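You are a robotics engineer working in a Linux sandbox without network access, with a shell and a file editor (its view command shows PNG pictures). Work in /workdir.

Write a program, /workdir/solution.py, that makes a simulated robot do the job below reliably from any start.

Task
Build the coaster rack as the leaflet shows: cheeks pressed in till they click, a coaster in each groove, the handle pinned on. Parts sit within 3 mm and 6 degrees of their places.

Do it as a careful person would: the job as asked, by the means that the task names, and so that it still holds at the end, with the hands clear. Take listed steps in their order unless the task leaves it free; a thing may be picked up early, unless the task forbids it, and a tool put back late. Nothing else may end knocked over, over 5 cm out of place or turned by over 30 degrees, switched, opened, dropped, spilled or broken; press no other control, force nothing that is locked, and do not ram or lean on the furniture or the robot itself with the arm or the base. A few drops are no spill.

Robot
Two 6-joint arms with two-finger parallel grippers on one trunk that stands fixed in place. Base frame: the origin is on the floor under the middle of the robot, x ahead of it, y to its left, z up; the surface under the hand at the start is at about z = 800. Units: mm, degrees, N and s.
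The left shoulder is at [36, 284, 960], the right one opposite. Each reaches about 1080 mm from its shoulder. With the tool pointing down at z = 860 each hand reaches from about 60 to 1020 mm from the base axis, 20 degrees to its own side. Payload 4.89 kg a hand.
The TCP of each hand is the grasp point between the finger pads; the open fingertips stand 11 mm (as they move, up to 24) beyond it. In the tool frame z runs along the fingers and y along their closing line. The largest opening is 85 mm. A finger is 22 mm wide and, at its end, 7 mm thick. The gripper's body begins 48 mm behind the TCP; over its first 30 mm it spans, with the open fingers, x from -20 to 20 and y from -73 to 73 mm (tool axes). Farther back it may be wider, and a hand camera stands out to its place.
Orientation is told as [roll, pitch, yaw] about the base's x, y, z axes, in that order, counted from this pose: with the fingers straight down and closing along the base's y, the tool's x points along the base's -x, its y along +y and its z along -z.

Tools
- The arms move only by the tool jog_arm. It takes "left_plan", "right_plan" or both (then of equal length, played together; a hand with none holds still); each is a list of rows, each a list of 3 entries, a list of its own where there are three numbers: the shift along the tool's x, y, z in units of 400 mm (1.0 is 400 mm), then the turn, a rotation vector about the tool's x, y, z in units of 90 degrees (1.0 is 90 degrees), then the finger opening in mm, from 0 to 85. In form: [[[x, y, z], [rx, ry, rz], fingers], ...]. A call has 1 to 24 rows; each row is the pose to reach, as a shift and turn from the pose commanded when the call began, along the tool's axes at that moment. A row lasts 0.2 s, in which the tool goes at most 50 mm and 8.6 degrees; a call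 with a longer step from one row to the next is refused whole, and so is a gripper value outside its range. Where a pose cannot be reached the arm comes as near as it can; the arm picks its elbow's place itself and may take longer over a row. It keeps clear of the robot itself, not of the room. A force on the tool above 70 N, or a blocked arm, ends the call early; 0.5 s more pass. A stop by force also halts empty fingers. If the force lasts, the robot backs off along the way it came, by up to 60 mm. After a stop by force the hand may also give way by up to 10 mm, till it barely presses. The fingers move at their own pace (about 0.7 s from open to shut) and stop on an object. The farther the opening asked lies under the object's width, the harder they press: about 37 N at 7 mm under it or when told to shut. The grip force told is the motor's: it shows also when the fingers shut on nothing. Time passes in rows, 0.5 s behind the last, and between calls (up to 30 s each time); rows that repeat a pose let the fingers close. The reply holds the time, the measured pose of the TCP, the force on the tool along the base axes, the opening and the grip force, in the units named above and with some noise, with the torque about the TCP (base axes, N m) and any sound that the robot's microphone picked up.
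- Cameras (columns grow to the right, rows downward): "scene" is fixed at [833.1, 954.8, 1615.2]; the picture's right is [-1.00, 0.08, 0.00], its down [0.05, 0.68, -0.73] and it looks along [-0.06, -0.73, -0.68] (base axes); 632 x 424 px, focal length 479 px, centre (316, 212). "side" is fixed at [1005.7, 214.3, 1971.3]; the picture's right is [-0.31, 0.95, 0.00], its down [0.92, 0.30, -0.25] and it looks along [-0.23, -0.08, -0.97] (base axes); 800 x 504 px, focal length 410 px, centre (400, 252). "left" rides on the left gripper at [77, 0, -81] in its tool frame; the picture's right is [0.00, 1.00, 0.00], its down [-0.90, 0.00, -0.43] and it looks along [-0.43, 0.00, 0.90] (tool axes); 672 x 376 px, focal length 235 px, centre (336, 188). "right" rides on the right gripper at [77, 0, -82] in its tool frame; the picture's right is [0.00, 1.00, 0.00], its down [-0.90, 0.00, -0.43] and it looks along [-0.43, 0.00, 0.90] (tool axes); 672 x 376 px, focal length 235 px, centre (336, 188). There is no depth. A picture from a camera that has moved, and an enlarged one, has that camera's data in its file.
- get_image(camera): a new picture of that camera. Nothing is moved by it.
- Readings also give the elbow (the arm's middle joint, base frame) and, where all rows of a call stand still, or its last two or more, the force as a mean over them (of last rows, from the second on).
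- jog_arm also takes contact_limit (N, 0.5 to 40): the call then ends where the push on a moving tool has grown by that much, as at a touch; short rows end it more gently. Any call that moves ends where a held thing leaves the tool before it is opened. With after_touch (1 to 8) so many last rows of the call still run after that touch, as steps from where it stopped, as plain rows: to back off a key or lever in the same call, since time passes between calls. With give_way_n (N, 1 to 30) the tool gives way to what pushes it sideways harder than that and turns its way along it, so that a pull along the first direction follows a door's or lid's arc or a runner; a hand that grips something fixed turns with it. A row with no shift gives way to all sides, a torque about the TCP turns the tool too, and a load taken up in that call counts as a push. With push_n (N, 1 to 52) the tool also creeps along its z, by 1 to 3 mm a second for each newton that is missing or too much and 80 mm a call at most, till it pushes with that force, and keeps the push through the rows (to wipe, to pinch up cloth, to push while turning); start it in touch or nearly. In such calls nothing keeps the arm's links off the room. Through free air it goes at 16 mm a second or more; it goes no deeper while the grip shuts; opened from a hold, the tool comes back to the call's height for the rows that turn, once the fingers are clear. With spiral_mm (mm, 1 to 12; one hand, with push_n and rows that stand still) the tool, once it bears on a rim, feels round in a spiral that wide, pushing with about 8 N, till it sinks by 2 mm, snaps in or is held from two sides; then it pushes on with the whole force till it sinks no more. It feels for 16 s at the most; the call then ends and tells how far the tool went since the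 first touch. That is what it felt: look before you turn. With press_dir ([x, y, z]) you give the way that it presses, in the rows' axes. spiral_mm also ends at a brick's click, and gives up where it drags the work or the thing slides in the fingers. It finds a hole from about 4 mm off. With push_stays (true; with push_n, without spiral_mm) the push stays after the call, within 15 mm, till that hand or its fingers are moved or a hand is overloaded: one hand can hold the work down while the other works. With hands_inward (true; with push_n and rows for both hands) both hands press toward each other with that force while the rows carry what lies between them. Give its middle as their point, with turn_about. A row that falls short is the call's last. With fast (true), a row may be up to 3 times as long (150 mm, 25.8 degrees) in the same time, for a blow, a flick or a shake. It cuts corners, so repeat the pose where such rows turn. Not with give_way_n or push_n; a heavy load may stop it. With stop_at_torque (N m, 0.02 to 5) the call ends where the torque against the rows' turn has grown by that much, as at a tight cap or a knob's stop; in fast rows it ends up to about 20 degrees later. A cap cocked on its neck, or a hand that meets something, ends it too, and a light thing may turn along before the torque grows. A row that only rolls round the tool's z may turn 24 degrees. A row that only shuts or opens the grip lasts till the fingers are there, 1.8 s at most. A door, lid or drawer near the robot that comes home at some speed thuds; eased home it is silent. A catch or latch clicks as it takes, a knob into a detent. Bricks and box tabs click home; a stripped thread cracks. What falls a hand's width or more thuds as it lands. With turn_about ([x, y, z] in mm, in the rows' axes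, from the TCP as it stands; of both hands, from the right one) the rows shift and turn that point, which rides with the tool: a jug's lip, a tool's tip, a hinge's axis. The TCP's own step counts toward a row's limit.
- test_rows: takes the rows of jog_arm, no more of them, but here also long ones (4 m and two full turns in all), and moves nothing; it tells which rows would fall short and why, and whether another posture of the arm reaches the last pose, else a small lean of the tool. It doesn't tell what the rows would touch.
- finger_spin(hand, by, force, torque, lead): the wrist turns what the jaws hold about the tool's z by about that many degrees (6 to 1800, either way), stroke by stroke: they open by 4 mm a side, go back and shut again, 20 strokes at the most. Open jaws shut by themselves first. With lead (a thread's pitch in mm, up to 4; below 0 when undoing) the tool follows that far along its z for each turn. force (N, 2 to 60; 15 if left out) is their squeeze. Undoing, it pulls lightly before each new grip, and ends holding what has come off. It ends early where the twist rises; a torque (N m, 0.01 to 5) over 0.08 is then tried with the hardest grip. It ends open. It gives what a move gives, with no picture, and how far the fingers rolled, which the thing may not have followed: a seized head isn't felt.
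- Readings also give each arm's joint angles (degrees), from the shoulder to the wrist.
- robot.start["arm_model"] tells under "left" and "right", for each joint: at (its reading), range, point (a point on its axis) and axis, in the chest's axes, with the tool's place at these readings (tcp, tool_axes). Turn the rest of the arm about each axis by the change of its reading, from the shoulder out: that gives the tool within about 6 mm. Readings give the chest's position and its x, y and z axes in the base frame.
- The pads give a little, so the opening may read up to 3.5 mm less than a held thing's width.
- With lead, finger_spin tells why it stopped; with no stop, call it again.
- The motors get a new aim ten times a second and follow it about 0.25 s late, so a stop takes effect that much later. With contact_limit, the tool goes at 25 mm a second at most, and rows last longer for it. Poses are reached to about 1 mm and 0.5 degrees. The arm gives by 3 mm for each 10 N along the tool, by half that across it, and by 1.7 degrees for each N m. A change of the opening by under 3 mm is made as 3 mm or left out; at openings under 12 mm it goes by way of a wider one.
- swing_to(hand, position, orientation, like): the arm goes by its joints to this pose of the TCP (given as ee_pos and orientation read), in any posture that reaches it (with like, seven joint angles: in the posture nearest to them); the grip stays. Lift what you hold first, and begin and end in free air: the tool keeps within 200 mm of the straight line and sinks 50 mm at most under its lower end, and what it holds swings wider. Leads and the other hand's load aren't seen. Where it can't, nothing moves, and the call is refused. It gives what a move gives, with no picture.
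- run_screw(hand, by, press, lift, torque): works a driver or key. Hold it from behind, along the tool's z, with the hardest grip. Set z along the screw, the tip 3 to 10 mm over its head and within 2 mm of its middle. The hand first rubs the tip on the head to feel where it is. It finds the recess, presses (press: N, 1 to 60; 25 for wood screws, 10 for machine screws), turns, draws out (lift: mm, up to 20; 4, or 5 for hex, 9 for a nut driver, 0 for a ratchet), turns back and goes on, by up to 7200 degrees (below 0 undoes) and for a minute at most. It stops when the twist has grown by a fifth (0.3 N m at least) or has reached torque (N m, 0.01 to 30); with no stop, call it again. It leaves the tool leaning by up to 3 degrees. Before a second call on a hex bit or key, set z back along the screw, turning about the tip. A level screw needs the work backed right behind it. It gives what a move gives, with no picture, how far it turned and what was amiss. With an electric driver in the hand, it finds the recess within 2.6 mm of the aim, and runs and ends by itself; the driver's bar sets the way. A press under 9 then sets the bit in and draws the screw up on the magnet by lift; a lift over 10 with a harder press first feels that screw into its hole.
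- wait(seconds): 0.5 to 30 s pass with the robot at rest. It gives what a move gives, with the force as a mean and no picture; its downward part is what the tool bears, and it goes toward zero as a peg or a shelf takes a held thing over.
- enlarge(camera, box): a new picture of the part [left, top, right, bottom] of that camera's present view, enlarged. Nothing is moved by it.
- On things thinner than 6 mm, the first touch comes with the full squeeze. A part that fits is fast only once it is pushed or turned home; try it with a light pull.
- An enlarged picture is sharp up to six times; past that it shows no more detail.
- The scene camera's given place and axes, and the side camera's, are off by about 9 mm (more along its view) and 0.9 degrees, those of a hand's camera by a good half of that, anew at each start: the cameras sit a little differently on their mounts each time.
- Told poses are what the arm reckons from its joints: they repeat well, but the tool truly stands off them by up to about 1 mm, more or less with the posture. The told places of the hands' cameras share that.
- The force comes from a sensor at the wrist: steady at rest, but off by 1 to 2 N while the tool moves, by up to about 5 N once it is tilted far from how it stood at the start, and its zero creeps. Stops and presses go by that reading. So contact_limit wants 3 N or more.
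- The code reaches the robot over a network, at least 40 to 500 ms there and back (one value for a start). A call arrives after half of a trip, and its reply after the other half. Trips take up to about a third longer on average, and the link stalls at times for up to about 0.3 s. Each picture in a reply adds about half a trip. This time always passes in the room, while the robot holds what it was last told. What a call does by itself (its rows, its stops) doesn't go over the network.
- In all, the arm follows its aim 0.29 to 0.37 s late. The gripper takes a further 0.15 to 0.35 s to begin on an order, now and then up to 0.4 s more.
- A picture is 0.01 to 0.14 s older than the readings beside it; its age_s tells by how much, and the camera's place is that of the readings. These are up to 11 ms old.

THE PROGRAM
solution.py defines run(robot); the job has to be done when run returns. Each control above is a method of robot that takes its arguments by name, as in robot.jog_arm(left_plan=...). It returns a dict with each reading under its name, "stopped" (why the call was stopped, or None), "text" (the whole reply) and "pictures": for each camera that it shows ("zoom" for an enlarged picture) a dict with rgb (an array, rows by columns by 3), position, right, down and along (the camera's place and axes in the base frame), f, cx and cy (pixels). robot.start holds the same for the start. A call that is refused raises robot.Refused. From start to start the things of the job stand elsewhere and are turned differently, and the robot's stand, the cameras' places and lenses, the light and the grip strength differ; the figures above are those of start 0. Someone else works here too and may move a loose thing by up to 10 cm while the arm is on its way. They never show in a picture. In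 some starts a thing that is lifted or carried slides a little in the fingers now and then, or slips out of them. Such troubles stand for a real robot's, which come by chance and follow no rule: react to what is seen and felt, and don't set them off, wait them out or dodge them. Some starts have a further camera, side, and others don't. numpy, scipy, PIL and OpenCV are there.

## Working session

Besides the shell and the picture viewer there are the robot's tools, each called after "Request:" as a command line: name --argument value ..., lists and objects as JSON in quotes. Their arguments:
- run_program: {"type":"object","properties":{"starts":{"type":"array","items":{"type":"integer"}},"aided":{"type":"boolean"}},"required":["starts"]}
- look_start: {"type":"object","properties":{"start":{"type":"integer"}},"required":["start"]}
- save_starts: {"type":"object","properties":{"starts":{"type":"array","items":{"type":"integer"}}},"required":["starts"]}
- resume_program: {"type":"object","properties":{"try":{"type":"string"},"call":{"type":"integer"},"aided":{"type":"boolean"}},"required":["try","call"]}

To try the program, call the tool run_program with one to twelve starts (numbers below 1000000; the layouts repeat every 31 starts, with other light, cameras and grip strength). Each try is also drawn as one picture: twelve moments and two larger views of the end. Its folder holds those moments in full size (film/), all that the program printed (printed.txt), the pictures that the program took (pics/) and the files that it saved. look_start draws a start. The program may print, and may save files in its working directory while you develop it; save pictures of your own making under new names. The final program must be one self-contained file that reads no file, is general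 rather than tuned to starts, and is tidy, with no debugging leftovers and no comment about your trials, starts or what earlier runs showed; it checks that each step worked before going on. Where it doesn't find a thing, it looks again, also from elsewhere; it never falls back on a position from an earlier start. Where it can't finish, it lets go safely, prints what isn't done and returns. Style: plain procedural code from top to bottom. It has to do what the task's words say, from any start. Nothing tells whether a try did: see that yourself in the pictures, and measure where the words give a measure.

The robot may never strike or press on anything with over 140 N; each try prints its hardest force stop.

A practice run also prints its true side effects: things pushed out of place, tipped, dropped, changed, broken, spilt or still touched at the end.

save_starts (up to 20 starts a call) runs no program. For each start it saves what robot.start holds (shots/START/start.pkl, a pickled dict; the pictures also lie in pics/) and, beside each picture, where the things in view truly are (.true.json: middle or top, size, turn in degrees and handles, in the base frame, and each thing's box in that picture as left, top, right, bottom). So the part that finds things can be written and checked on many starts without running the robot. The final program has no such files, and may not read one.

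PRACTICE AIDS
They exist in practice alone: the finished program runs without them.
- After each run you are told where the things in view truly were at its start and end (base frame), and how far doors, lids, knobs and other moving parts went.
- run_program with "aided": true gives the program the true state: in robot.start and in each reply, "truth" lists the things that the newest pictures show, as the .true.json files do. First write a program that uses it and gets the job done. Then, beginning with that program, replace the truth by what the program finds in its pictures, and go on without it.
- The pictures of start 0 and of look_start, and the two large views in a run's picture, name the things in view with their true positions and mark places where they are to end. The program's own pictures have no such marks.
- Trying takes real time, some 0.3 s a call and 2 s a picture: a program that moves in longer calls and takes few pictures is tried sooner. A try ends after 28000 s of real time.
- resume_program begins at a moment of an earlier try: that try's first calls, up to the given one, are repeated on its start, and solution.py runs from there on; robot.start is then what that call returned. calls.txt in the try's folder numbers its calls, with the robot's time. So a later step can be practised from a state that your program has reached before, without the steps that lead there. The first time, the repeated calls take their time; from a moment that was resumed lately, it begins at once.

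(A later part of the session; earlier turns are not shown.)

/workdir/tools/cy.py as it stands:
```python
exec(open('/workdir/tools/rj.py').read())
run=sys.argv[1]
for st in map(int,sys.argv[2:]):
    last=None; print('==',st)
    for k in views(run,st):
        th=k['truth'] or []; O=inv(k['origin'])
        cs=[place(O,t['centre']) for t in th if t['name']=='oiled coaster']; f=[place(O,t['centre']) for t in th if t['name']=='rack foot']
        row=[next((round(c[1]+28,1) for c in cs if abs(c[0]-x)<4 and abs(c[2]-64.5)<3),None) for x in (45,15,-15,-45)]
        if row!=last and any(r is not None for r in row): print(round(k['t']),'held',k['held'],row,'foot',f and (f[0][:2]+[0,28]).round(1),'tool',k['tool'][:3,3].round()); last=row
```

Request:
run_program --starts '[231,232,233,234,235,236,237,238,239,240,241,242]' --aided true

```text
start 231: the program ran to its end; ended at 617 s after 373 calls; force stops 0; side effects: none; picture: runs/045_start231/film.png
truly, at the start (base frame, mm): oiled coaster middle [947.0, 176.0, 859.0], turned -135.0 degrees; oiled coaster middle [921.0, 151.0, 859.0], turned -135.0 degrees; oiled coaster middle [896.0, 125.0, 859.0], turned -135.0 degrees; oiled coaster middle [870.0, 100.0, 859.0], turned -135.0 degrees; tusk pin middle [573.0, -40.0, 811.0], turned -66.0 degrees; tusk pin middle [622.0, -280.0, 815.0], turned -157.0 degrees; rack handle middle [802.0, -59.0, 822.0], turned -135.0 degrees; rack cheek middle [646.0, -124.0, 884.0], turned -135.0 degrees; rack cheek middle [612.0, -158.0, 884.0], turned -135.0 degrees; rack foot middle [737.0, 6.0, 819.0], turned -135.0 degrees; clamp pad middle [702.0, -326.0, 830.0], slid to -0.0 (shut 0.0, open 30.0); rack kit board middle [757.0, -14.0, 811.0],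 turned -135.0 degrees; press platen middle [854.0, -349.0, 946.0], slid to -0.0 (shut 0.0, open 70.0); black suction head middle [677.0, -529.0, 885.0], turned -135.0 degrees
truly, at the end (base frame, mm): oiled coaster middle [746.0, 16.0, 864.0], turned -135.0 degrees; oiled coaster middle [726.0, -5.0, 864.0], turned -135.0 degrees; oiled coaster middle [767.0, 38.0, 864.0], turned -135.0 degrees; oiled coaster middle [704.0, -26.0, 864.0], turned -135.0 degrees; tusk pin middle [796.0, 64.0, 945.0], turned 45.0 degrees; tusk pin middle [677.0, -55.0, 945.0], turned -135.0 degrees; rack handle middle [736.0, 5.0, 935.0], turned -135.0 degrees; rack cheek middle [792.0, 61.0, 890.0], turned -135.0 degrees; rack cheek middle [681.0, -51.0, 890.0], turned -135.0 degrees; rack foot middle [737.0, 5.0, 819.0], turned -135.0 degrees; rack kit board middle [757.0, -14.0, 811.0], turned -135.0 degrees; pine blank middle [1004.0, -88.0, 834.0], turned -133.0 degrees; pine blank middle [1003.0, -88.0, 822.0], turned -133.0 degrees; pine blank middle [1003.0, -88.0, 810.0], turned -135.0 degrees; press platen middle [854.0, -349.0, 946.0], slid to -0.0 (shut 0.0, open 70.0); blue parts box middle [1043.0, -46.0, 822.0], turned -135.0 degrees
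truly, parts that move: clamp pad slides from 0 (shut) to 30 (open) mm: -0 at the start, -0 to -0 on the way, -0 at the end; press platen slides from 0 (shut) to 70 (open) mm: -0 at the start, -0 to -0 on the way, -0 at the end; fittings drawer slides from 0 (shut) to 340 (open) mm: 0 at the start, 0 to 0 on the way, 0 at the end; transfer pusher slides from 0 (shut) to 122 (open) mm: -0 at the start, -0 to -0 on the way, -0 at the end; packing drawer slides from 0 (shut) to 340 (open) mm: 0 at the start, 0 to 0 on the way, 0 at the end

start 232: the program ran to its end; ended at 745 s after 365 calls; force stops 0; side effects: none; picture: runs/045_start232/film.png
truly, at the start (base frame, mm): oiled coaster middle [876.0, 176.0, 859.0], turned -135.0 degrees; oiled coaster middle [851.0, 151.0, 859.0], turned -135.0 degrees; oiled coaster middle [825.0, 125.0, 859.0], turned -135.0 degrees; oiled coaster middle [800.0, 100.0, 859.0], turned -135.0 degrees; tusk pin middle [422.0, -135.0, 811.0], turned -164.0 degrees; tusk pin middle [573.0, -326.0, 807.0], turned 120.0 degrees; rack handle middle [723.0, -119.0, 816.0], turned -135.0 degrees; rack cheek middle [576.0, -124.0, 884.0], turned -135.0 degrees; rack cheek middle [542.0, -158.0, 884.0], turned -135.0 degrees; clamp pad middle [631.0, -326.0, 830.0], slid to -0.0 (shut 0.0, open 30.0); rack foot middle [666.0, 6.0, 819.0], turned -135.0 degrees; rack kit board middle [686.0, -14.0, 811.0], turned -135.0 degrees; press platen middle [784.0, -349.0, 946.0], slid to -0.0 (shut 0.0, open 70.0); black suction head middle [607.0, -529.0, 885.0], turned -135.0 degrees; clear acrylic offcut middle [382.0, -458.0, 755.0], turned -153.0 degrees; cork scrap middle [509.0, -562.0, 879.0], turned -135.0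 degrees
truly, at the end (base frame, mm): oiled coaster middle [676.0, 16.0, 864.0], turned -135.0 degrees; oiled coaster middle [656.0, -6.0, 864.0], turned -135.0 degrees; oiled coaster middle [698.0, 37.0, 864.0], turned -135.0 degrees; oiled coaster middle [634.0, -27.0, 864.0], turned -135.0 degrees; tusk pin middle [606.0, -55.0, 945.0], turned -135.0 degrees; tusk pin middle [726.0, 64.0, 945.0], turned 44.0 degrees; rack handle middle [666.0, 5.0, 935.0], turned -135.0 degrees; rack cheek middle [722.0, 61.0, 890.0], turned -135.0 degrees; rack cheek middle [610.0, -51.0, 890.0], turned -136.0 degrees; rack foot middle [666.0, 5.0, 819.0], turned -135.0 degrees; rack kit board middle [686.0, -14.0, 811.0], turned -135.0 degrees; pine blank middle [933.0, -88.0, 834.0], turned -133.0 degrees; pine blank middle [932.0, -87.0, 822.0], turned -133.0 degrees; press platen middle [784.0, -349.0, 946.0], slid to -0.0 (shut 0.0, open 70.0); pine blank middle [932.0, -88.0, 810.0], turned -135.0 degrees; blue parts box middle [972.0, -46.0, 822.0], turned -135.0 degrees
truly, parts that move: clamp pad slides from 0 (shut) to 30 (open) mm: -0 at the start, -0 to -0 on the way, -0 at the end; press platen slides from 0 (shut) to 70 (open) mm: -0 at the start, -0 to -0 on the way, -0 at the end; fittings drawer slides from 0 (shut) to 340 (open) mm: 0 at the start, 0 to 0 on the way, 0 at the end; transfer pusher slides from 0 (shut) to 122 (open) mm: -0 at the start, -0 to -0 on the way, -0 at the end; packing drawer slides from 0 (shut) to 340 (open) mm: 0 at the start, 0 to 0 on the way, 0 at the end

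start 233: the program ran to its end; ended at 732 s after 418 calls; force stops 0; side effects: none; picture: runs/045_start233/film.png
truly, at the start (base frame, mm): oiled coaster middle [911.0, 141.0, 859.0], turned -135.0 degrees; oiled coaster middle [886.0, 115.0, 859.0], turned -135.0 degrees; oiled coaster middle [861.0, 90.0, 859.0], turned -135.0 degrees; oiled coaster middle [835.0, 64.0, 859.0], turned -135.0 degrees; tusk pin middle [481.0, -190.0, 816.0], turned -131.0 degrees; tusk pin middle [480.0, -316.0, 807.0], turned -84.0 degrees; rack handle middle [867.0, -51.0, 817.0], turned 38.0 degrees; rack cheek middle [611.0, -160.0, 884.0], turned -135.0 degrees; rack cheek middle [577.0, -194.0, 884.0], turned -135.0 degrees; clamp pad middle [667.0, -361.0, 830.0], slid to -0.0 (shut 0.0, open 30.0); press platen middle [819.0, -385.0, 946.0], slid to -0.0 (shut 0.0, open 70.0); rack foot middle [701.0, -30.0, 819.0], turned -135.0 degrees; rack kit board middle [721.0, -49.0, 811.0], turned -135.0 degrees
truly, at the end (base frame, mm): oiled coaster middle [712.0, -19.0, 864.0], turned -135.0 degrees; oiled coaster middle [690.0, -40.0, 864.0], turned -135.0 degrees; oiled coaster middle [733.0, 2.0, 864.0], turned -135.0 degrees; oiled coaster middle [669.0, -62.0, 864.0], turned -135.0 degrees; tusk pin middle [640.0, -90.0, 945.0], turned -135.0 degrees; tusk pin middle [761.0, 29.0, 945.0], turned 45.0 degrees; rack handle middle [700.0, -30.0, 935.0], turned 45.0 degrees; rack cheek middle [757.0, 26.0, 890.0], turned -135.0 degrees; rack cheek middle [645.0, -86.0, 890.0], turned -135.0 degrees; rack foot middle [701.0, -30.0, 819.0], turned -135.0 degrees; rack kit board middle [721.0, -50.0, 811.0], turned -135.0 degrees; pine blank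 middle [968.0, -123.0, 834.0], turned -133.0 degrees; pine blank middle [968.0, -123.0, 822.0], turned -133.0 degrees; press platen middle [819.0, -385.0, 946.0], slid to -0.0 (shut 0.0, open 70.0); blue parts box middle [1008.0, -81.0, 822.0], turned -135.0 degrees; clamp pad middle [667.0, -361.0, 830.0], slid to -0.0 (shut 0.0, open 30.0)
truly, parts that move: clamp pad slides from 0 (shut) to 30 (open) mm: -0 at the start, -0 to -0 on the way, -0 at the end; press platen slides from 0 (shut) to 70 (open) mm: -0 at the start, -0 to -0 on the way, -0 at the end; fittings drawer slides from 0 (shut) to 340 (open) mm: 0 at the start, 0 to 0 on the way, 0 at the end; packing drawer slides from 0 (shut) to 340 (open) mm: 0 at the start, 0 to 0 on the way, 0 at the end

start 234: the program ran to its end; ended at 715 s after 395 calls; force stops 0; side effects: none; picture: runs/045_start234/film.png
truly, at the start (base frame, mm): oiled coaster middle [947.0, 176.0, 859.0], turned -135.0 degrees; oiled coaster middle [921.0, 151.0, 859.0], turned -135.0 degrees; oiled coaster middle [896.0, 125.0, 859.0], turned -135.0 degrees; oiled coaster middle [870.0, 100.0, 859.0], turned -135.0 degrees; tusk pin middle [546.0, -119.0, 816.0], turned 121.0 degrees; tusk pin middle [554.0, -211.0, 816.0], turned -83.0 degrees; rack handle middle [774.0, -58.0, 822.0], turned -136.0 degrees; rack cheek middle [646.0, -124.0, 884.0], turned -135.0 degrees; rack cheek middle [612.0, -158.0, 884.0], turned -135.0 degrees; clamp pad middle [702.0, -326.0, 830.0], slid to -0.0 (shut 0.0, open 30.0); rack foot middle [737.0, 6.0, 819.0], turned -135.0 degrees; black suction head middle [677.0, -529.0, 885.0], turned -135.0 degrees; short grey plastic strip middle [496.0, -522.0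, 808.0], turned -135.0 degrees; rack kit board middle [757.0, -14.0, 811.0], turned -135.0 degrees; cork scrap middle [593.0, -577.0, 879.0], turned -135.0 degrees; clear acrylic offcut middle [453.0, -458.0, 755.0], turned -153.0 degrees
truly, at the end (base frame, mm): oiled coaster middle [746.0, 16.0, 864.0], turned -135.0 degrees; oiled coaster middle [725.0, -5.0, 864.0], turned -135.0 degrees; oiled coaster middle [767.0, 37.0, 864.0], turned -135.0 degrees; oiled coaster middle [705.0, -27.0, 864.0], turned -135.0 degrees; tusk pin middle [676.0, -55.0, 945.0], turned -135.0 degrees; tusk pin middle [796.0, 64.0, 945.0], turned 45.0 degrees; rack handle middle [736.0, 5.0, 935.0], turned -135.0 degrees; rack cheek middle [792.0, 61.0, 890.0], turned -135.0 degrees; rack cheek middle [680.0, -51.0, 890.0], turned -135.0 degrees; rack foot middle [736.0, 5.0, 819.0], turned -135.0 degrees; rack kit board middle [757.0, -14.0, 811.0], turned -135.0 degrees; pine blank middle [1004.0, -88.0, 834.0], turned -133.0 degrees; pine blank middle [1003.0, -88.0, 822.0], turned -133.0 degrees; press platen middle [854.0, -349.0, 946.0], slid to -0.0 (shut 0.0, open 70.0); blue parts box middle [1043.0, -46.0, 822.0], turned -135.0 degrees; clamp pad middle [702.0, -326.0, 830.0], slid to -0.0 (shut 0.0, open 30.0)
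truly, parts that move: clamp pad slides from 0 (shut) to 30 (open) mm: -0 at the start, -0 to -0 on the way, -0 at the end; press platen slides from 0 (shut) to 70 (open) mm: -0 at the start, -0 to -0 on the way, -0 at the end; fittings drawer slides from 0 (shut) to 340 (open) mm: 0 at the start, 0 to 0 on the way, 0 at the end; transfer pusher slides from 0 (shut) to 122 (open) mm: -0 at the start, -0 to -0 on the way, -0 at the end; packing drawer slides from 0 (shut) to 340 (open) mm: 0 at the start, 0 to 0 on the way, 0 at the end

start 235: the program ran to its end; ended at 784 s after 399 calls; force stops 0; side effects: none; picture: runs/045_start235/film.png
truly, at the start (base frame, mm): oiled coaster middle [395.0, 744.0, 859.0], turned -90.0 degrees; oiled coaster middle [395.0, 708.0, 859.0], turned -90.0 degrees; oiled coaster middle [395.0, 672.0, 859.0], turned -90.0 degrees; oiled coaster middle [395.0, 636.0, 859.0], turned -90.0 degrees; tusk pin middle [465.0, 261.0, 816.0], turned 37.0 degrees; tusk pin middle [489.0, 170.0, 809.0], turned 41.0 degrees; rack handle middle [459.0, 475.0, 822.0], turned -90.0 degrees; rack cheek middle [395.0, 319.0, 884.0], turned -90.0 degrees; rack cheek middle [395.0, 271.0, 884.0], turned -90.0 degrees; rack foot middle [367.0, 475.0, 819.0], turned -90.0 degrees; rack kit board middle [395.0, 475.0, 811.0], turned -90.0 degrees; cork scrap middle [657.0, -37.0, 879.0], turned -90.0 degrees; pine blank middle [622.0, 597.0, 834.0], turned -88.0 degrees; short grey plastic strip middle [570.0, -68.0, 808.0], turned -90.0 degrees; cork scrap middle [677.0, -39.0, 879.0], turned -90.0 degrees; pine blank middle [621.0, 597.0, 822.0], turned -88.0 degrees
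truly, at the end (base frame, mm): oiled coaster middle [367.0, 491.0, 864.0], turned -90.0 degrees; oiled coaster middle [367.0, 461.0, 864.0], turned -90.0 degrees; oiled coaster middle [366.0, 520.0, 864.0], turned -90.0 degrees; oiled coaster middle [366.0, 430.0, 864.0], turned -90.0 degrees; tusk pin middle [368.0, 391.0, 945.0], turned -90.0 degrees; tusk pin middle [367.0, 560.0, 945.0], turned 90.0 degrees; rack handle middle [367.0, 476.0, 935.0], turned -90.0 degrees; rack cheek middle [367.0, 555.0, 890.0], turned -90.0 degrees; rack cheek middle [367.0, 397.0, 890.0], turned -90.0 degrees; rack foot middle [367.0, 476.0, 819.0], turned -90.0 degrees; rack kit board middle [395.0, 475.0, 811.0], turned -90.0 degrees; pine blank middle [622.0, 597.0, 834.0], turned -88.0 degrees; pine blank middle [621.0, 597.0, 822.0], turned -88.0 degrees; press platen middle [701.0, 307.0, 946.0], slid to -0.0 (shut 0.0, open 70.0); pine blank middle [622.0, 597.0, 810.0], turned -90.0 degrees; blue parts box middle [620.0, 655.0, 822.0], turned -90.0 degrees
truly, parts that move: press platen slides from 0 (shut) to 70 (open) mm: -0 at the start, -0 to -0 on the way, -0 at the end; clamp pad slides from 0 (shut) to 30 (open) mm: -0 at the start, -0 to -0 on the way, -0 at the end; fittings drawer slides from 0 (shut) to 340 (open) mm: 0 at the start, 0 to 0 on the way, 0 at the end; transfer pusher slides from 0 (shut) to 122 (open) mm: -0 at the start, -0 to -0 on the way, -0 at the end; packing drawer slides from 0 (shut) to 340 (open) mm: 0 at the start, 0 to 0 on the way, 0 at the end

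start 236: the program ran to its end; ended at 642 s after 357 calls; force stops 0; side effects: none; picture: runs/045_start236/film.png
truly, at the start (base frame, mm): oiled coaster middle [876.0, 176.0, 859.0], turned -135.0 degrees; oiled coaster middle [851.0, 151.0, 859.0], turned -135.0 degrees; oiled coaster middle [825.0, 125.0, 859.0], turned -135.0 degrees; oiled coaster middle [800.0, 100.0, 859.0], turned -135.0 degrees; tusk pin middle [465.0, -118.0, 816.0], turned 90.0 degrees; tusk pin middle [492.0, -315.0, 807.0], turned 84.0 degrees; rack handle middle [765.0, -49.0, 822.0], turned 39.0 degrees; rack cheek middle [576.0, -124.0, 884.0], turned -135.0 degrees; rack cheek middle [542.0, -158.0, 884.0], turned -135.0 degrees; clamp pad middle [631.0, -326.0, 830.0], slid to -0.0 (shut 0.0, open 30.0); rack foot middle [666.0, 6.0, 819.0], turned -135.0 degrees; press platen middle [784.0, -349.0, 946.0], slid to -0.0 (shut 0.0, open 70.0); rack kit board middle [686.0, -14.0, 811.0], turned -135.0 degrees
truly, at the end (base frame, mm): oiled coaster middle [677.0, 17.0, 864.0], turned -135.0 degrees; oiled coaster middle [657.0, -5.0, 864.0], turned -135.0 degrees; oiled coaster middle [698.0, 37.0, 864.0], turned -135.0 degrees; oiled coaster middle [635.0, -26.0, 864.0], turned -135.0 degrees; tusk pin middle [727.0, 66.0, 945.0], turned 45.0 degrees; tusk pin middle [607.0, -53.0, 945.0], turned -135.0 degrees; rack handle middle [667.0, 6.0, 935.0], turned 45.0 degrees; rack cheek middle [722.0, 62.0, 890.0], turned -135.0 degrees; rack cheek middle [611.0, -50.0, 890.0], turned -135.0 degrees; rack foot middle [667.0, 6.0, 819.0], turned -135.0 degrees; rack kit board middle [686.0, -14.0, 811.0], turned -135.0 degrees; pine blank middle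 [933.0, -88.0, 834.0], turned -133.0 degrees; pine blank middle [932.0, -87.0, 822.0], turned -133.0 degrees; press platen middle [784.0, -349.0, 946.0], slid to -0.0 (shut 0.0, open 70.0); pine blank middle [932.0, -88.0, 810.0], turned -135.0 degrees; blue parts box middle [972.0, -46.0, 822.0], turned -135.0 degrees
truly, parts that move: clamp pad slides from 0 (shut) to 30 (open) mm: -0 at the start, -0 to -0 on the way, -0 at the end; press platen slides from 0 (shut) to 70 (open) mm: -0 at the start, -0 to -0 on the way, -0 at the end; fittings drawer slides from 0 (shut) to 340 (open) mm: 0 at the start, 0 to 0 on the way, 0 at the end; transfer pusher slides from 0 (shut) to 122 (open) mm: -0 at the start, -0 to -0 on the way, -0 at the end; packing drawer slides from 0 (shut) to 340 (open) mm: 0 at the start, 0 to 0 on the way, 0 at the end

start 237: the program ran to its end; ended at 730 s after 397 calls; force stops 0; side effects: none; picture: runs/045_start237/film.png
truly, at the start (base frame, mm): oiled coaster middle [445.0, 744.0, 859.0], turned -90.0 degrees; oiled coaster middle [445.0, 708.0, 859.0], turned -90.0 degrees; oiled coaster middle [445.0, 672.0, 859.0], turned -90.0 degrees; oiled coaster middle [445.0, 636.0, 859.0], turned -90.0 degrees; tusk pin middle [335.0, 277.0, 807.0], turned -89.0 degrees; tusk pin middle [482.0, 119.0, 807.0], turned -32.0 degrees; rack handle middle [544.0, 390.0, 817.0], turned -111.0 degrees; rack cheek middle [445.0, 319.0, 884.0], turned -90.0 degrees; rack cheek middle [445.0, 271.0, 884.0], turned -90.0 degrees; rack foot middle [417.0, 475.0, 819.0], turned -90.0 degrees; rack kit board middle [445.0, 475.0, 811.0], turned -90.0 degrees; cork scrap middle [707.0, -38.0, 879.0], turned -90.0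 degrees; cork scrap middle [727.0, -39.0, 879.0], turned -90.0 degrees; short grey plastic strip middle [620.0, -68.0, 808.0], turned -90.0 degrees; black suction head middle [753.0, 55.0, 885.0], turned -90.0 degrees; grey plastic plate middle [656.0, -70.0, 807.0], turned -90.0 degrees
truly, at the end (base frame, mm): oiled coaster middle [416.0, 489.0, 864.0], turned -90.0 degrees; oiled coaster middle [417.0, 460.0, 864.0], turned -90.0 degrees; oiled coaster middle [416.0, 520.0, 864.0], turned -90.0 degrees; oiled coaster middle [418.0, 430.0, 864.0], turned -89.0 degrees; tusk pin middle [417.0, 389.0, 945.0], turned -90.0 degrees; tusk pin middle [416.0, 559.0, 945.0], turned 90.0 degrees; rack handle middle [417.0, 474.0, 935.0], turned -90.0 degrees; rack cheek middle [417.0, 553.0, 890.0], turned -90.0 degrees; rack cheek middle [417.0, 395.0, 890.0], turned -90.0 degrees; rack foot middle [417.0, 474.0, 819.0], turned -90.0 degrees; rack kit board middle [445.0, 475.0, 811.0], turned -90.0 degrees; pine blank middle [672.0, 597.0, 834.0], turned -88.0 degrees; pine blank middle [671.0, 597.0, 822.0], turned -88.0 degrees; press platen middle [751.0, 307.0, 946.0], slid to -0.0 (shut 0.0, open 70.0); blue parts box middle [670.0, 655.0, 822.0], turned -90.0 degrees; clamp pad middle [627.0, 216.0, 830.0], slid to -0.0 (shut 0.0, open 30.0)
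truly, parts that move: press platen slides from 0 (shut) to 70 (open) mm: -0 at the start, -0 to -0 on the way, -0 at the end; clamp pad slides from 0 (shut) to 30 (open) mm: -0 at the start, -0 to -0 on the way, -0 at the end; fittings drawer slides from 0 (shut) to 340 (open) mm: 0 at the start, 0 to 0 on the way, 0 at the end; transfer pusher slides from 0 (shut) to 122 (open) mm: -0 at the start, -0 to -0 on the way, -0 at the end; packing drawer slides from 0 (shut) to 340 (open) mm: 0 at the start, 0 to 0 on the way, 0 at the end

start 238: the program ran to its end; ended at 808 s after 409 calls; force stops 0; side effects: none; picture: runs/045_start238/film.png
truly, at the start (base frame, mm): oiled coaster middle [445.0, 794.0, 859.0], turned -90.0 degrees; oiled coaster middle [445.0, 758.0, 859.0], turned -90.0 degrees; oiled coaster middle [445.0, 722.0, 859.0], turned -90.0 degrees; oiled coaster middle [445.0, 686.0, 859.0], turned -90.0 degrees; tusk pin middle [334.0, 378.0, 811.0], turned 39.0 degrees; tusk pin middle [456.0, 174.0, 807.0], turned -27.0 degrees; rack handle middle [510.0, 322.0, 817.0], turned -89.0 degrees; rack cheek middle [445.0, 369.0, 884.0], turned -90.0 degrees; rack cheek middle [445.0, 321.0, 884.0], turned -90.0 degrees; coaster rack leaflet middle [459.0, 1065.0, 933.0], turned -97.0 degrees; cork scrap middle [708.0, 12.0, 879.0], turned -90.0 degrees; cork scrap middle [728.0, 11.0, 879.0], turned -90.0 degrees; short grey plastic strip middle [620.0, -18.0, 808.0], turned -90.0 degrees; long grey plastic bar middle [620.0, -81.0, 809.0], turned -90.0 degrees; grey plastic plate middle [656.0, -20.0, 807.0], turned -90.0 degrees; black suction head middle [753.0, 105.0, 885.0], turned -90.0 degrees
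truly, at the end (base frame, mm): oiled coaster middle [419.0, 539.0, 864.0], turned -90.0 degrees; oiled coaster middle [417.0, 509.0, 864.0], turned -90.0 degrees; oiled coaster middle [418.0, 570.0, 864.0], turned -90.0 degrees; oiled coaster middle [417.0, 480.0, 864.0], turned -90.0 degrees; tusk pin middle [417.0, 439.0, 945.0], turned -90.0 degrees; tusk pin middle [418.0, 609.0, 945.0], turned 90.0 degrees; rack handle middle [418.0, 524.0, 935.0], turned -90.0 degrees; rack cheek middle [418.0, 603.0, 890.0], turned -90.0 degrees; rack cheek middle [417.0, 445.0, 890.0], turned -90.0 degrees; rack foot middle [417.0, 524.0, 819.0], turned -90.0 degrees; rack kit board middle [445.0, 525.0, 811.0], turned -90.0 degrees; pine blank middle [672.0, 647.0, 834.0], turned -88.0 degrees; pine blank middle [671.0, 647.0, 822.0], turned -88.0 degrees; press platen middle [751.0, 357.0, 946.0], slid to -0.0 (shut 0.0, open 70.0); pine blank middle [672.0, 647.0, 810.0], turned -90.0 degrees; blue parts box middle [670.0, 705.0, 822.0], turned -90.0 degrees
truly, parts that move: press platen slides from 0 (shut) to 70 (open) mm: -0 at the start, -0 to -0 on the way, -0 at the end; clamp pad slides from 0 (shut) to 30 (open) mm: -0 at the start, -0 to -0 on the way, -0 at the end; fittings drawer slides from 0 (shut) to 340 (open) mm: 0 at the start, 0 to 0 on the way, 0 at the end; transfer pusher slides from 0 (shut) to 122 (open) mm: -0 at the start, -0 to -0 on the way, -0 at the end; packing drawer slides from 0 (shut) to 340 (open) mm: 0 at the start, 0 to 0 on the way, 0 at the end

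start 239: the program ran to its end; ended at 645 s after 368 calls; force stops 0; side effects: none; picture: runs/045_start239/film.png
truly, at the start (base frame, mm): oiled coaster middle [911.0, 141.0, 859.0], turned -135.0 degrees; oiled coaster middle [886.0, 115.0, 859.0], turned -135.0 degrees; oiled coaster middle [861.0, 90.0, 859.0], turned -135.0 degrees; oiled coaster middle [835.0, 64.0, 859.0], turned -135.0 degrees; tusk pin middle [659.0, 28.0, 812.0], turned 126.0 degrees; tusk pin middle [513.0, -235.0, 816.0], turned 27.0 degrees; rack handle middle [794.0, -87.0, 822.0], turned 69.0 degrees; rack cheek middle [611.0, -160.0, 884.0], turned -135.0 degrees; rack cheek middle [577.0, -194.0, 884.0], turned -135.0 degrees; clamp pad middle [667.0, -361.0, 830.0], slid to -0.0 (shut 0.0, open 30.0); press platen middle [819.0, -385.0, 946.0], slid to -0.0 (shut 0.0, open 70.0); rack foot middle [701.0, -30.0, 819.0], turned -135.0 degrees; rack kit board middle [721.0, -49.0, 811.0], turned -135.0 degrees; black suction head middle [642.0, -564.0, 885.0], turned -135.0 degrees; grooved pine coaster middle [746.0, -484.0, 864.0], turned -135.0 degrees; cork scrap middle [544.0, -598.0, 879.0], turned -135.0 degrees
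truly, at the end (base frame, mm): oiled coaster middle [712.0, -19.0, 864.0], turned -135.0 degrees; oiled coaster middle [691.0, -41.0, 864.0], turned -135.0 degrees; oiled coaster middle [733.0, 3.0, 864.0], turned -135.0 degrees; oiled coaster middle [670.0, -62.0, 864.0], turned -135.0 degrees; tusk pin middle [642.0, -89.0, 945.0], turned -135.0 degrees; tusk pin middle [761.0, 31.0, 945.0], turned 45.0 degrees; rack handle middle [702.0, -29.0, 935.0], turned 45.0 degrees; rack cheek middle [758.0, 26.0, 890.0], turned -135.0 degrees; rack cheek middle [646.0, -86.0, 890.0], turned -135.0 degrees; rack foot middle [702.0, -30.0, 819.0], turned -135.0 degrees; rack kit board middle [721.0, -50.0, 811.0], turned -135.0 degrees; pine blank middle [968.0, -123.0, 834.0], turned -133.0 degrees; pine blank middle [968.0, -123.0, 822.0], turned -133.0 degrees; press platen middle [819.0, -385.0, 946.0], slid to -0.0 (shut 0.0, open 70.0); pine blank middle [968.0, -124.0, 810.0], turned -135.0 degrees; blue parts box middle [1008.0, -81.0, 822.0], turned -135.0 degrees
truly, parts that move: clamp pad slides from 0 (shut) to 30 (open) mm: -0 at the start, -0 to -0 on the way, -0 at the end; press platen slides from 0 (shut) to 70 (open) mm: -0 at the start, -0 to -0 on the way, -0 at the end; fittings drawer slides from 0 (shut) to 340 (open) mm: 0 at the start, 0 to 0 on the way, 0 at the end; packing drawer slides from 0 (shut) to 340 (open) mm: 0 at the start, 0 to 0 on the way, 0 at the end; transfer pusher slides from 0 (shut) to 122 (open) mm: -0 at the start, -0 to -0 on the way, -0 at the end

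start 240: the program ran to its end; ended at 658 s after 356 calls; force stops 0; side effects: none; picture: runs/045_start240/film.png
truly, at the start (base frame, mm): oiled coaster middle [947.0, 247.0, 859.0], turned -135.0 degrees; oiled coaster middle [921.0, 222.0, 859.0], turned -135.0 degrees; oiled coaster middle [896.0, 196.0, 859.0], turned -135.0 degrees; oiled coaster middle [870.0, 171.0, 859.0], turned -135.0 degrees; tusk pin middle [685.0, -154.0, 812.0], turned -35.0 degrees; tusk pin middle [507.0, -207.0, 807.0], turned 136.0 degrees; rack handle middle [831.0, 14.0, 822.0], turned 37.0 degrees; rack cheek middle [646.0, -54.0, 884.0], turned -135.0 degrees; rack cheek middle [612.0, -88.0, 884.0], turned -135.0 degrees; clamp pad middle [702.0, -255.0, 830.0], slid to -0.0 (shut 0.0, open 30.0); clear acrylic offcut middle [453.0, -387.0, 755.0], turned -153.0 degrees; short grey plastic strip middle [496.0, -451.0, 808.0], turned -135.0 degrees; cork scrap middle [580.0, -491.0, 879.0], turned -135.0 degrees; rack foot middle [737.0, 77.0, 819.0], turned -135.0 degrees; black suction head middle [677.0, -458.0, 885.0], turned -135.0 degrees; grey plastic plate middle [521.0, -478.0, 807.0], turned -135.0 degrees
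truly, at the end (base frame, mm): oiled coaster middle [747.0, 86.0, 864.0], turned -135.0 degrees; oiled coaster middle [726.0, 65.0, 864.0], turned -135.0 degrees; oiled coaster middle [768.0, 109.0, 864.0], turned -135.0 degrees; oiled coaster middle [705.0, 44.0, 864.0], turned -135.0 degrees; tusk pin middle [677.0, 15.0, 945.0], turned -135.0 degrees; tusk pin middle [796.0, 135.0, 945.0], turned 45.0 degrees; rack handle middle [736.0, 75.0, 935.0], turned 45.0 degrees; rack cheek middle [792.0, 132.0, 890.0], turned -135.0 degrees; rack cheek middle [681.0, 20.0, 890.0], turned -135.0 degrees; rack foot middle [737.0, 76.0, 819.0], turned -135.0 degrees; rack kit board middle [757.0, 57.0, 811.0], turned -135.0 degrees; pine blank middle [1004.0, -17.0, 834.0], turned -133.0 degrees; pine blank middle [1003.0, -17.0, 822.0], turned -133.0 degrees; press platen middle [854.0, -278.0, 946.0], slid to -0.0 (shut 0.0, open 70.0); pine blank middle [1003.0, -17.0, 810.0], turned -135.0 degrees; blue parts box middle [1043.0, 25.0, 822.0], turned -135.0 degrees
truly, parts that move: clamp pad slides from 0 (shut) to 30 (open) mm: -0 at the start, -0 to -0 on the way, -0 at the end; press platen slides from 0 (shut) to 70 (open) mm: -0 at the start, -0 to -0 on the way, -0 at the end; fittings drawer slides from 0 (shut) to 340 (open) mm: 0 at the start, 0 to 0 on the way, 0 at the end; transfer pusher slides from 0 (shut) to 122 (open) mm: -0 at the start, -0 to -0 on the way, -0 at the end

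start 241: the program ran to its end; ended at 689 s after 428 calls; force stops 0; side effects: none; picture: runs/045_start241/film.png
truly, at the start (base frame, mm): oiled coaster middle [445.0, 794.0, 859.0], turned -90.0 degrees; oiled coaster middle [445.0, 758.0, 859.0], turned -90.0 degrees; oiled coaster middle [445.0, 722.0, 859.0], turned -90.0 degrees; oiled coaster middle [445.0, 686.0, 859.0], turned -90.0 degrees; tusk pin middle [329.0, 432.0, 807.0], turned 91.0 degrees; tusk pin middle [561.0, 237.0, 807.0], turned -123.0 degrees; rack handle middle [557.0, 387.0, 812.0], turned -97.0 degrees; rack cheek middle [445.0, 369.0, 884.0], turned -90.0 degrees; rack cheek middle [445.0, 321.0, 884.0], turned -90.0 degrees; coaster rack leaflet middle [441.0, 1054.0, 933.0], turned -92.0 degrees; cork scrap middle [708.0, 12.0, 879.0], turned -90.0 degrees; cork scrap middle [728.0, 11.0, 879.0], turned -90.0 degrees; short grey plastic strip middle [620.0, -18.0, 808.0], turned -90.0 degrees; black suction head middle [753.0, 105.0, 885.0], turned -90.0 degrees; grey plastic plate middle [656.0, -20.0, 807.0], turned -90.0 degrees; long grey plastic bar middle [620.0, -81.0, 809.0], turned -90.0 degrees
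truly, at the end (base frame, mm): oiled coaster middle [417.0, 540.0, 864.0], turned -90.0 degrees; oiled coaster middle [418.0, 511.0, 864.0], turned -90.0 degrees; oiled coaster middle [416.0, 571.0, 864.0], turned -90.0 degrees; oiled coaster middle [417.0, 481.0, 864.0], turned -90.0 degrees; tusk pin middle [417.0, 610.0, 945.0], turned 90.0 degrees; tusk pin middle [417.0, 441.0, 945.0], turned -90.0 degrees; rack handle middle [417.0, 526.0, 935.0], turned -90.0 degrees; rack cheek middle [417.0, 604.0, 890.0], turned -90.0 degrees; rack cheek middle [417.0, 446.0, 890.0], turned -90.0 degrees; rack foot middle [417.0, 525.0, 819.0], turned -90.0 degrees; rack kit board middle [445.0, 525.0, 811.0], turned -90.0 degrees; pine blank middle [672.0, 647.0, 834.0], turned -88.0 degrees; pine blank middle [671.0, 647.0, 822.0], turned -88.0 degrees; press platen middle [751.0, 357.0, 946.0], slid to -0.0 (shut 0.0, open 70.0); pine blank middle [672.0, 647.0, 810.0], turned -90.0 degrees; blue parts box middle [670.0, 705.0, 822.0], turned -90.0 degrees
truly, parts that move: press platen slides from 0 (shut) to 70 (open) mm: -0 at the start, -0 to -0 on the way, -0 at the end; clamp pad slides from 0 (shut) to 30 (open) mm: -0 at the start, -0 to -0 on the way, -0 at the end; fittings drawer slides from 0 (shut) to 340 (open) mm: 0 at the start, 0 to 0 on the way, 0 at the end; transfer pusher slides from 0 (shut) to 122 (open) mm: -0 at the start, -0 to -0 on the way, -0 at the end; packing drawer slides from 0 (shut) to 340 (open) mm: 0 at the start, 0 to 0 on the way, 0 at the end

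start 242: the program ran to its end; ended at 718 s after 357 calls; force stops 0; side effects: none; picture: runs/045_start242/film.png
truly, at the start (base frame, mm): oiled coaster middle [876.0, 176.0, 859.0], turned -135.0 degrees; oiled coaster middle [851.0, 151.0, 859.0], turned -135.0 degrees; oiled coaster middle [825.0, 125.0, 859.0], turned -135.0 degrees; oiled coaster middle [800.0, 100.0, 859.0], turned -135.0 degrees; tusk pin middle [541.0, -8.0, 807.0], turned -131.0 degrees; tusk pin middle [458.0, -281.0, 807.0], turned 136.0 degrees; rack handle middle [788.0, -33.0, 822.0], turned 43.0 degrees; rack cheek middle [576.0, -124.0, 884.0], turned -135.0 degrees; rack cheek middle [542.0, -158.0, 884.0], turned -135.0 degrees; rack foot middle [666.0, 6.0, 819.0], turned -135.0 degrees; clamp pad middle [631.0, -326.0, 830.0], slid to -0.0 (shut 0.0, open 30.0); rack kit board middle [686.0, -14.0, 811.0], turned -135.0 degrees; press platen middle [784.0, -349.0, 946.0], slid to -0.0 (shut 0.0, open 70.0); black suction head middle [607.0, -529.0, 885.0], turned -135.0 degrees; clear acrylic offcut middle [382.0, -458.0, 755.0], turned -153.0 degrees; cork scrap middle [509.0, -562.0, 879.0], turned -135.0 degrees
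truly, at the end (base frame, mm): oiled coaster middle [676.0, 15.0, 864.0], turned -135.0 degrees; oiled coaster middle [656.0, -5.0, 864.0], turned -135.0 degrees; oiled coaster middle [697.0, 37.0, 864.0], turned -135.0 degrees; oiled coaster middle [634.0, -27.0, 864.0], turned -135.0 degrees; tusk pin middle [606.0, -55.0, 945.0], turned -135.0 degrees; tusk pin middle [725.0, 65.0, 945.0], turned 45.0 degrees; rack handle middle [665.0, 5.0, 935.0], turned 45.0 degrees; rack cheek middle [722.0, 61.0, 890.0], turned -135.0 degrees; rack cheek middle [610.0, -51.0, 890.0], turned -135.0 degrees; rack foot middle [666.0, 5.0, 819.0], turned -135.0 degrees; rack kit board middle [686.0, -14.0, 811.0], turned -135.0 degrees; pine blank middle [933.0, -88.0, 834.0], turned -133.0 degrees; pine blank middle [932.0, -87.0, 822.0], turned -133.0 degrees; press platen middle [784.0, -349.0, 946.0], slid to -0.0 (shut 0.0, open 70.0); pine blank middle [932.0, -88.0, 810.0], turned -135.0 degrees; blue parts box middle [972.0, -46.0, 822.0], turned -135.0 degrees
truly, parts that move: clamp pad slides from 0 (shut) to 30 (open) mm: -0 at the start, -0 to -0 on the way, -0 at the end; press platen slides from 0 (shut) to 70 (open) mm: -0 at the start, -0 to -0 on the way, -0 at the end; fittings drawer slides from 0 (shut) to 340 (open) mm: 0 at the start, 0 to 0 on the way, 0 at the end; transfer pusher slides from 0 (shut) to 122 (open) mm: -0 at the start, -0 to -0 on the way, -0 at the end; packing drawer slides from 0 (shut) to 340 (open) mm: 0 at the start, 0 to 0 on the way, 0 at the end
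```

```bash
cd /workdir && ./B 045; for d in runs/045_*; do echo "== $d: $(grep -c ' slide ' $d/log.txt) slides; supports: $(grep ' placed ' $d/log.txt | tail -13 | sed 's/.*\] \([01]\.[0-9]*\) @.*/\1/' | tr '\n' ' ')"; done
```

```text
231:  ok [0.9, 0.2, 2.2, 1.7, 0.9, 1.5, 1.0, 1.1, 0.5] | heard snap snap | press 2 lost 0 snag 1 missed 0 fed 9 took ha ch ch co co co co ha pi pi  
232:  ok [0.2, 0.2, 0.6, 0.9, 0.9, 0.6, 0.0, 0.9, 0.5] | heard snap snap | press 2 lost 0 snag 0 missed 0 fed 10 took ha ch ch co co co co ha pi pi  
233:  ok [0.2, 0.2, 0.6, 0.7, 0.9, 0.6, 1.0, 0.9, 1.3] | heard snap snap | press 2 lost 1 snag 2 missed 0 fed 9 took ha ch ch co co co co ha pi pi pi  
234:  ok [0.2, 0.2, 1.0, 0.9, 0.9, 1.0, 0.0, 0.9, 0.5] | heard snap snap | press 2 lost 0 snag 1 missed 0 fed 10 took ha ch ch co co co co ha pi pi  
235:  ok [0.0, 0.0, 1.5, 0.5, 0.5, 1.5, 0.0, 0.6, 1.2] | heard snap snap | press 2 lost 0 snag 0 missed 0 fed 9 took ha ch ch co co co co ha pi pi  
236:  ok [0.9, 0.2, 1.3, 0.9, 0.9, 0.6, 0.0, 0.5, 0.9] | heard snap snap | press 2 lost 0 snag 1 missed 0 fed 9 took ch ch co co co co ha pi pi  
237:  ok [0.0, 0.0, 1.5, 1.1, 1.1, 1.5, 0.0, 1.2, 0.6] | heard snap snap | press 2 lost 0 snag 0 missed 0 fed 9 took ch ch co co co co ha pi pi  
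238:  ok [1.0, 0.0, 1.5, 2.1, 0.5, 1.1, 1.0, 1.2, 0.6] | heard snap snap | press 2 lost 0 snag 0 missed 0 fed 9 took pi ch ch co co co co ha pi pi  
239:  ok [0.2, 0.2, 1.5, 0.9, 0.7, 0.6, 1.0, 1.5, 0.9] | heard snap snap | press 3 lost 1 snag 1 missed 0 fed 9 took pi ch ch co co co co ha pi pi pi  
240:  ok [0.9, 0.2, 1.5, 1.0, 0.7, 0.6, 1.4, 1.1, 1.3] | heard snap snap | press 2 lost 0 snag 0 missed 0 fed 9 took ch ch co co co co ha pi pi  
241:  ok [0.0, 0.0, 1.5, 0.5, 1.5, 1.1, 1.0, 0.6, 0.6] | heard snap snap | press 2 lost 0 snag 0 missed 0 fed 11 took pi ch ch co co co co ha pi pi  
242:  ok [0.2, 0.2, 1.0, 1.0, 1.0, 0.6, 1.0, 0.9, 0.5] | heard snap snap | press 2 lost 0 snag 1 missed 0 fed 9 took ch ch co co co co ha pi pi  
== runs/045_start231: 0 slides; supports: 0.78 0.77 0.87 0.84 0.79 0.72 0.73 0.79 0.71 0.73 0.8 0.83 0.83 
== runs/045_start232: 0 slides; supports: 0.76 0.8 0.79 0.81 0.85 0.85 0.87 0.83 0.78 0.82 0.75 0.87 0.88 
== runs/045_start233: 0 slides; supports: 0.85 0.84 0.84 0.84 0.78 0.87 0.85 0.83 0.84 0.83 0.85 0.9 0.87 
== runs/045_start234: 0 slides; supports: 0.79 0.82 0.81 0.87 0.87 0.87 0.82 0.77 0.75 0.72 0.73 0.89 0.85 
== runs/045_start235: 0 slides; supports: 0.79 0.8 0.8 0.86 0.89 0.89 0.86 0.79 0.76 0.76 0.75 0.89 0.86 
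== runs/045_start236: 0 slides; supports: 0.87 0.83 0.88 0.85 0.88 0.9 0.89 0.85 0.7 0.78 0.79 0.91 0.88 
== runs/045_start237: 0 slides; supports: 0.86 0.71 0.79 0.81 0.86 0.86 0.84 0.89 0.81 0.76 0.75 0.85 0.87 
== runs/045_start238: 0 slides; supports: 0.93 0.74 0.88 0.87 0.85 0.85 0.86 0.92 0.84 0.79 0.84 0.92 0.85 
== runs/045_start239: 0 slides; supports: 0.88 0.8 0.9 0.89 0.87 0.86 0.89 0.87 0.76 0.8 0.75 0.87 0.95 
== runs/045_start240: 0 slides; supports: 0.79 0.9 0.81 0.82 0.88 0.81 0.87 0.8 0.83 0.75 0.74 0.88 0.9 
== runs/045_start241: 0 slides; supports: 0.76 0.77 0.81 0.76 0.78 0.84 0.78 0.66 0.7 0.74 0.76 0.84 0.86 
== runs/045_start242: 0 slides; supports: 0.89 0.84 0.9 0.9 0.86 0.85 0.92 0.87 0.84 0.84 0.79 0.86 0.86 
```

```bash
cd /workdir && python3 tools/cy.py 045 231 238 | cut -c1-90; for s in 231 238; do ./L 045 $s | grep -a 'placed coaster' | tail -8 | cut -c1-110; done; for s in 241 232 234; do echo == $s; ./L 045 $s | grep -a -B3 -A1 'fed' | grep -a -B4 -A4 'short [5-9]\|short [1-9][0-9]' | cut -c1-140|head -24; done
```

```text
== 231
244 held 2 [1.2, None, None, None] foot [ 0.2 -0.2] tool [ 46. -72. 101.]
246 held 2 [-0.2, None, None, None] foot [ 0.2 -0.2] tool [ 45. -73. 102.]
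297 held 3 [-0.2, None, None, 1.9] foot [ 0.2 -0.2] tool [-47. -71. 102.]
299 held 3 [-0.2, None, None, -0.2] foot [ 0.2 -0.2] tool [-46. -73. 103.]
303 held None [-0.2, None, None, -0.9] foot [ 0.2 -0.2] tool [-46. -74. 157.]
353 held 4 [-0.2, 0.5, None, -0.9] foot [0.9 0.5] tool [ 14. -31. 102.]
412 held 5 [-0.2, 0.5, 0.5, -0.9] foot [0.9 0.5] tool [-15. -76. 106.]
415 held None [-0.2, 0.5, -0.9, -0.9] foot [0.9 0.5] tool [-15. -76. 161.]
529 held None [-0.2, 1.2, -0.2, -0.9] foot [-0.5  0.5] tool [114. -27. 220.]
590 held None [-0.2, 0.5, -0.2, -0.9] foot [0.2 1.2] tool [-106.  -27.  222.]
== 238
302 held 2 [0.7, None, None, None] foot [0.1 0.6] tool [ 46. -69. 107.]
365 held 3 [0.7, None, None, 1.5] foot [0.1 0.6] tool [-45. -67. 109.]
433 held 4 [0.7, 0.6, None, 1.5] foot [0.1 0.6] tool [ 15. -28. 103.]
438 held None [0.7, 0.6, None, 0.5] foot [0.1 0.6] tool [ 15. -28. 158.]
546 held 5 [0.7, 0.6, 119.6, 0.5] foot [0.1 0.6] tool [-15.  92. 105.]
562 held 5 [0.7, 0.6, None, 0.5] foot [0.1 0.6] tool [-15. -28. 125.]
568 held 5 [0.7, 0.6, 1.6, 0.5] foot [0.1 0.6] tool [-14. -27. 103.]
573 held None [0.7, -0.4, 1.6, 0.5] foot [0.1 0.6] tool [-14. -27. 158.]
700 held None [-0.3, -0.4, 1.6, 0.5] foot [-0.9  0.6] tool [110. -27. 219.]
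783 held None [0.7, 0.6, 2.6, 1.5] foot [1.1 0.6] tool [-109.  -26.  220.]
 429.3 placed coaster [-0.4 0.1 0.1 -0.3 0.3 0.3] 0.78 @[14.6 -27.9 64.6] y0 t0 TRUE d[0.5 0.4 -0.2] y0 t0
 431.0 placed coaster [0.1 -1.5 0 -0.5 0.1 0.1] 0.77 @[-14.9 -29.5 64.5] y0 t1 TRUE d[0.2 0.6 -0.2] y0 t0
 595.9 placed coaster [-0.8 -1.6 0 -0.4 0.2 0.1] 0.72 @[44.2 -29.6 64.5] y0 t0 TRUE d[1.3 1.4 -0.2] y0 t0
 598.0 placed coaster [0.2 -1.6 0 -0.4 0.2 0 ] 0.73 @[-44.8 -29.6 64.5] y0 t0 TRUE d[0.5 0.7 -0.1] y0 t0
 600.4 placed coaster [-0.1 -1.3 -0.2 0 0.1 0 ] 0.79 @[-45.1 -29.3 64.3] y0 t0 TRUE d[0.8 0.4 0.1] y0 t0
 603.2 placed coaster [-0.5 -0.8 0 -0.4 0.2 0.1] 0.71 @[14.5 -28.8 64.5] y0 t0 TRUE d[0.6 1.3 -0.2] y0 t0
 605.2 placed coaster [0 -1.7 0 -0.3 0.4 0.1] 0.73 @[-15 -29.7 64.5] y0 t1 TRUE d[1 1.5 -0.2] y0 t0
 607.5 placed coaster [0 -1.4 -0.2 0 0 -0.4] 0.8 @[-15 -29.4 64.3] y0 t0 TRUE d[1.1 1.2 0.1] y0 t0
 577.6 placed coaster [-0.3 -0.2 0 0 0.1 0.1] 0.93 @[44.7 -28.2 64.5] y0 t0 TRUE d[0.4 0.9 0.1] y0 t0
 580.3 placed coaster [-0.1 0.1 0 -0.6 0.1 0.2] 0.74 @[-45.1 -27.9 64.5] y0 t1 TRUE d[0.2 0.4 0.1] y0 t0
 589.9 placed coaster [0 -1.4 0 -0.4 0.1 0.3] 0.88 @[15 -29.4 64.5] y0 t0 TRUE d[0.1 1 0.1] y1 t0
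 592.2 placed coaster [-0.1 0.5 0 -0.4 0.1 0.1] 0.87 @[-15.1 -27.5 64.5] y0 t0 TRUE d[0.2 1 0.1] y0 t0
 788.2 placed coaster [-0.4 -0.5 0 -0.1 0.1 -0.1] 0.92 @[44.6 -28.5 64.5] y0 t0 TRUE d[0.5 1.1 0.1] y0 t0
 791.2 placed coaster [-0.3 -0.4 0 -0.6 0.1 -0.1] 0.84 @[-45.3 -28.4 64.5] y0 t1 TRUE d[0.5 1.9 0.1] y0 t0
 793.8 placed coaster [-0.2 -1.5 0 -0.6 0 0.1] 0.79 @[14.8 -29.5 64.5] y0 t1 TRUE d[1.3 2.2 0.1] y0 t0
 796.4 placed coaster [-0.3 0.1 0 -0.5 0 0 ] 0.84 @[-15.3 -27.9 64.5] y0 t0 TRUE d[1.4 2.4 0.1] y0 t0
== 241
--
 247.3 grip coaster [-0.4 -0.1 -0.1 -0.2 0.2 0.2] 0.84 @[9.5 4.6 86 ] y0 t0 TRUE d[-0.3 0.6 0.2] y0 t0
 252.0 grip coaster [-0.5 -0.1 0 -0.1 0.5 0.1] 0.87 @[45 -27.6 85.6] y0 t0 TRUE d[-0.8 0.7 0.6] y0 t0
 256.0 stop stopped in row 4 : the force on the tool changed by as much [1.1, 0.7, 0.7]
 256.0 fed coaster (0, 0) short 11.8 [-1.7 -0.9 -11.7 0.3 0.2 0.4] [1.1, 0.7, 0.7]
 257.5 grip coaster [-0.1 -0.1 0.5 -0.1 0.1 0.2] 0.86 @[46.6 -27.8 85.7] y0 t0 TRUE d[-0.4 0 0.5] y0 t0
 261.5 stop stopped in row 4 : the force on the tool changed by as much [1.3, 1.0, 1.0]
 261.5 fed coaster (1.3, 0) short 11.5 [-1.6 -0.3 -11.4 -0.2 0 -0.2] [1.3, 1.0, 1.0]
 263.0 grip coaster [-0.5 -0.2 0.5 -0.2 0.2 0.2] 0.85 @[46.5 -26.8 85.9] y0 t0 TRUE d[-0.3 0 1.3] y0 t0
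 268.3 stop stopped in row 10 : the force on the tool changed by as muc [1.4, 0.2, 1.5]
 268.3 fed coaster (-1.3, 0) short -0.2 [-0.4 -0.3 0.3 0.3 0 -0.2] [1.4, 0.2, 1.5]
 268.3 placed coaster [-0.7 0.3 0 -0.1 -0.3 0.1] 0.88 @[44.3 -27.7 64.5] y0 t0 TRUE d[-0.1 0.9 0.7] y0 t0
== 232
--
 312.3 way coaster [[-197, 1, 81], [-161, 48, 80], [-117, 88, 83], [-61, 88, 86], [-9, 56, 86], [-17, 0, 86], [-45, -28, 86]]
 350.4 grip coaster [1.4 -0.5 -1.3 0 2.4 -0.2] 0.83 @[-44.3 -30.8 85 ] y0 t2 TRUE d[-1.4 0.3 -1.7] y0 t4
 356.6 stop stopped in row 7 : the force on the tool changed by as much [0.2, 1.3, 3.0]
 356.6 fed coaster (0, 0) short 6.7 [-3.9 -0.4 -5.7 0.1 -0.4 0.2] [0.2, 1.3, 3.0]
 358.6 grip coaster [1.7 -0.1 -0.6 0.2 2.1 -0.1] 0.73 @[-45.2 -29.6 85.3] y0 t2 TRUE d[-2 2 -3] y0 t5
 358.6 slid? [-1.1 0.1 2.6 0 4.9 -0.1] 0.85 @[-45.5 -26.7 81.8] y0 t5 TRUE d[-1.7 -0.9 0.5] y0 t5
 366.1 stop stopped in row 10 : the force on the tool changed by as muc [0.2, 1.6, 2.7]
 366.1 fed coaster (1.3, 0) short -0.1 [0.1 0.8 0.1 0.1 -0.3 0.1] [0.2, 1.6, 2.7]
== 234
--
 466.2 grip coaster [-0.2 -0.1 -0.3 -0.2 0.1 0.1] 0.88 @[-15.7 3.7 86.7] y0 t0 TRUE d[-0.2 0.2 0.1] y0 t0
 471.1 grip coaster [-0.2 -0.2 -0.3 -0.2 0.1 0 ] 0.9 @[-15.6 -28.5 86.4] y0 t0 TRUE d[-0.3 0 -0.6] y0 t0
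 476.0 stop stopped in row 4 : the force on the tool changed by as much [-0.8, -1.6, -0.8]
 476.0 fed coaster (0, 0) short 11.8 [-5.3 -0.8 -10.5 0 -0.1 -0.2] [-0.8, -1.6, -0.8]
 477.7 grip coaster [-0.6 -0.5 -0.1 -0.2 0.2 0 ] 0.9 @[-14.2 -27.8 86.5] y0 t0 TRUE d[-0.3 -0.7 0.3] y0 t0
 483.8 stop stopped in row 10 : the force on the tool changed by as muc [-0.4, -1.6, -0.1]
 483.8 fed coaster (1.3, 0) short 0.2 [0.1 0.8 -0.2 -0.1 0 -0.1] [-0.4, -1.6, -0.1]
 483.8 placed coaster [0.2 -0.7 0 0.1 0.2 0.2] 0.84 @[-14.8 -28.7 64.5] y0 t0 TRUE d[0.3 0.2 -0.7] y0 t0
```

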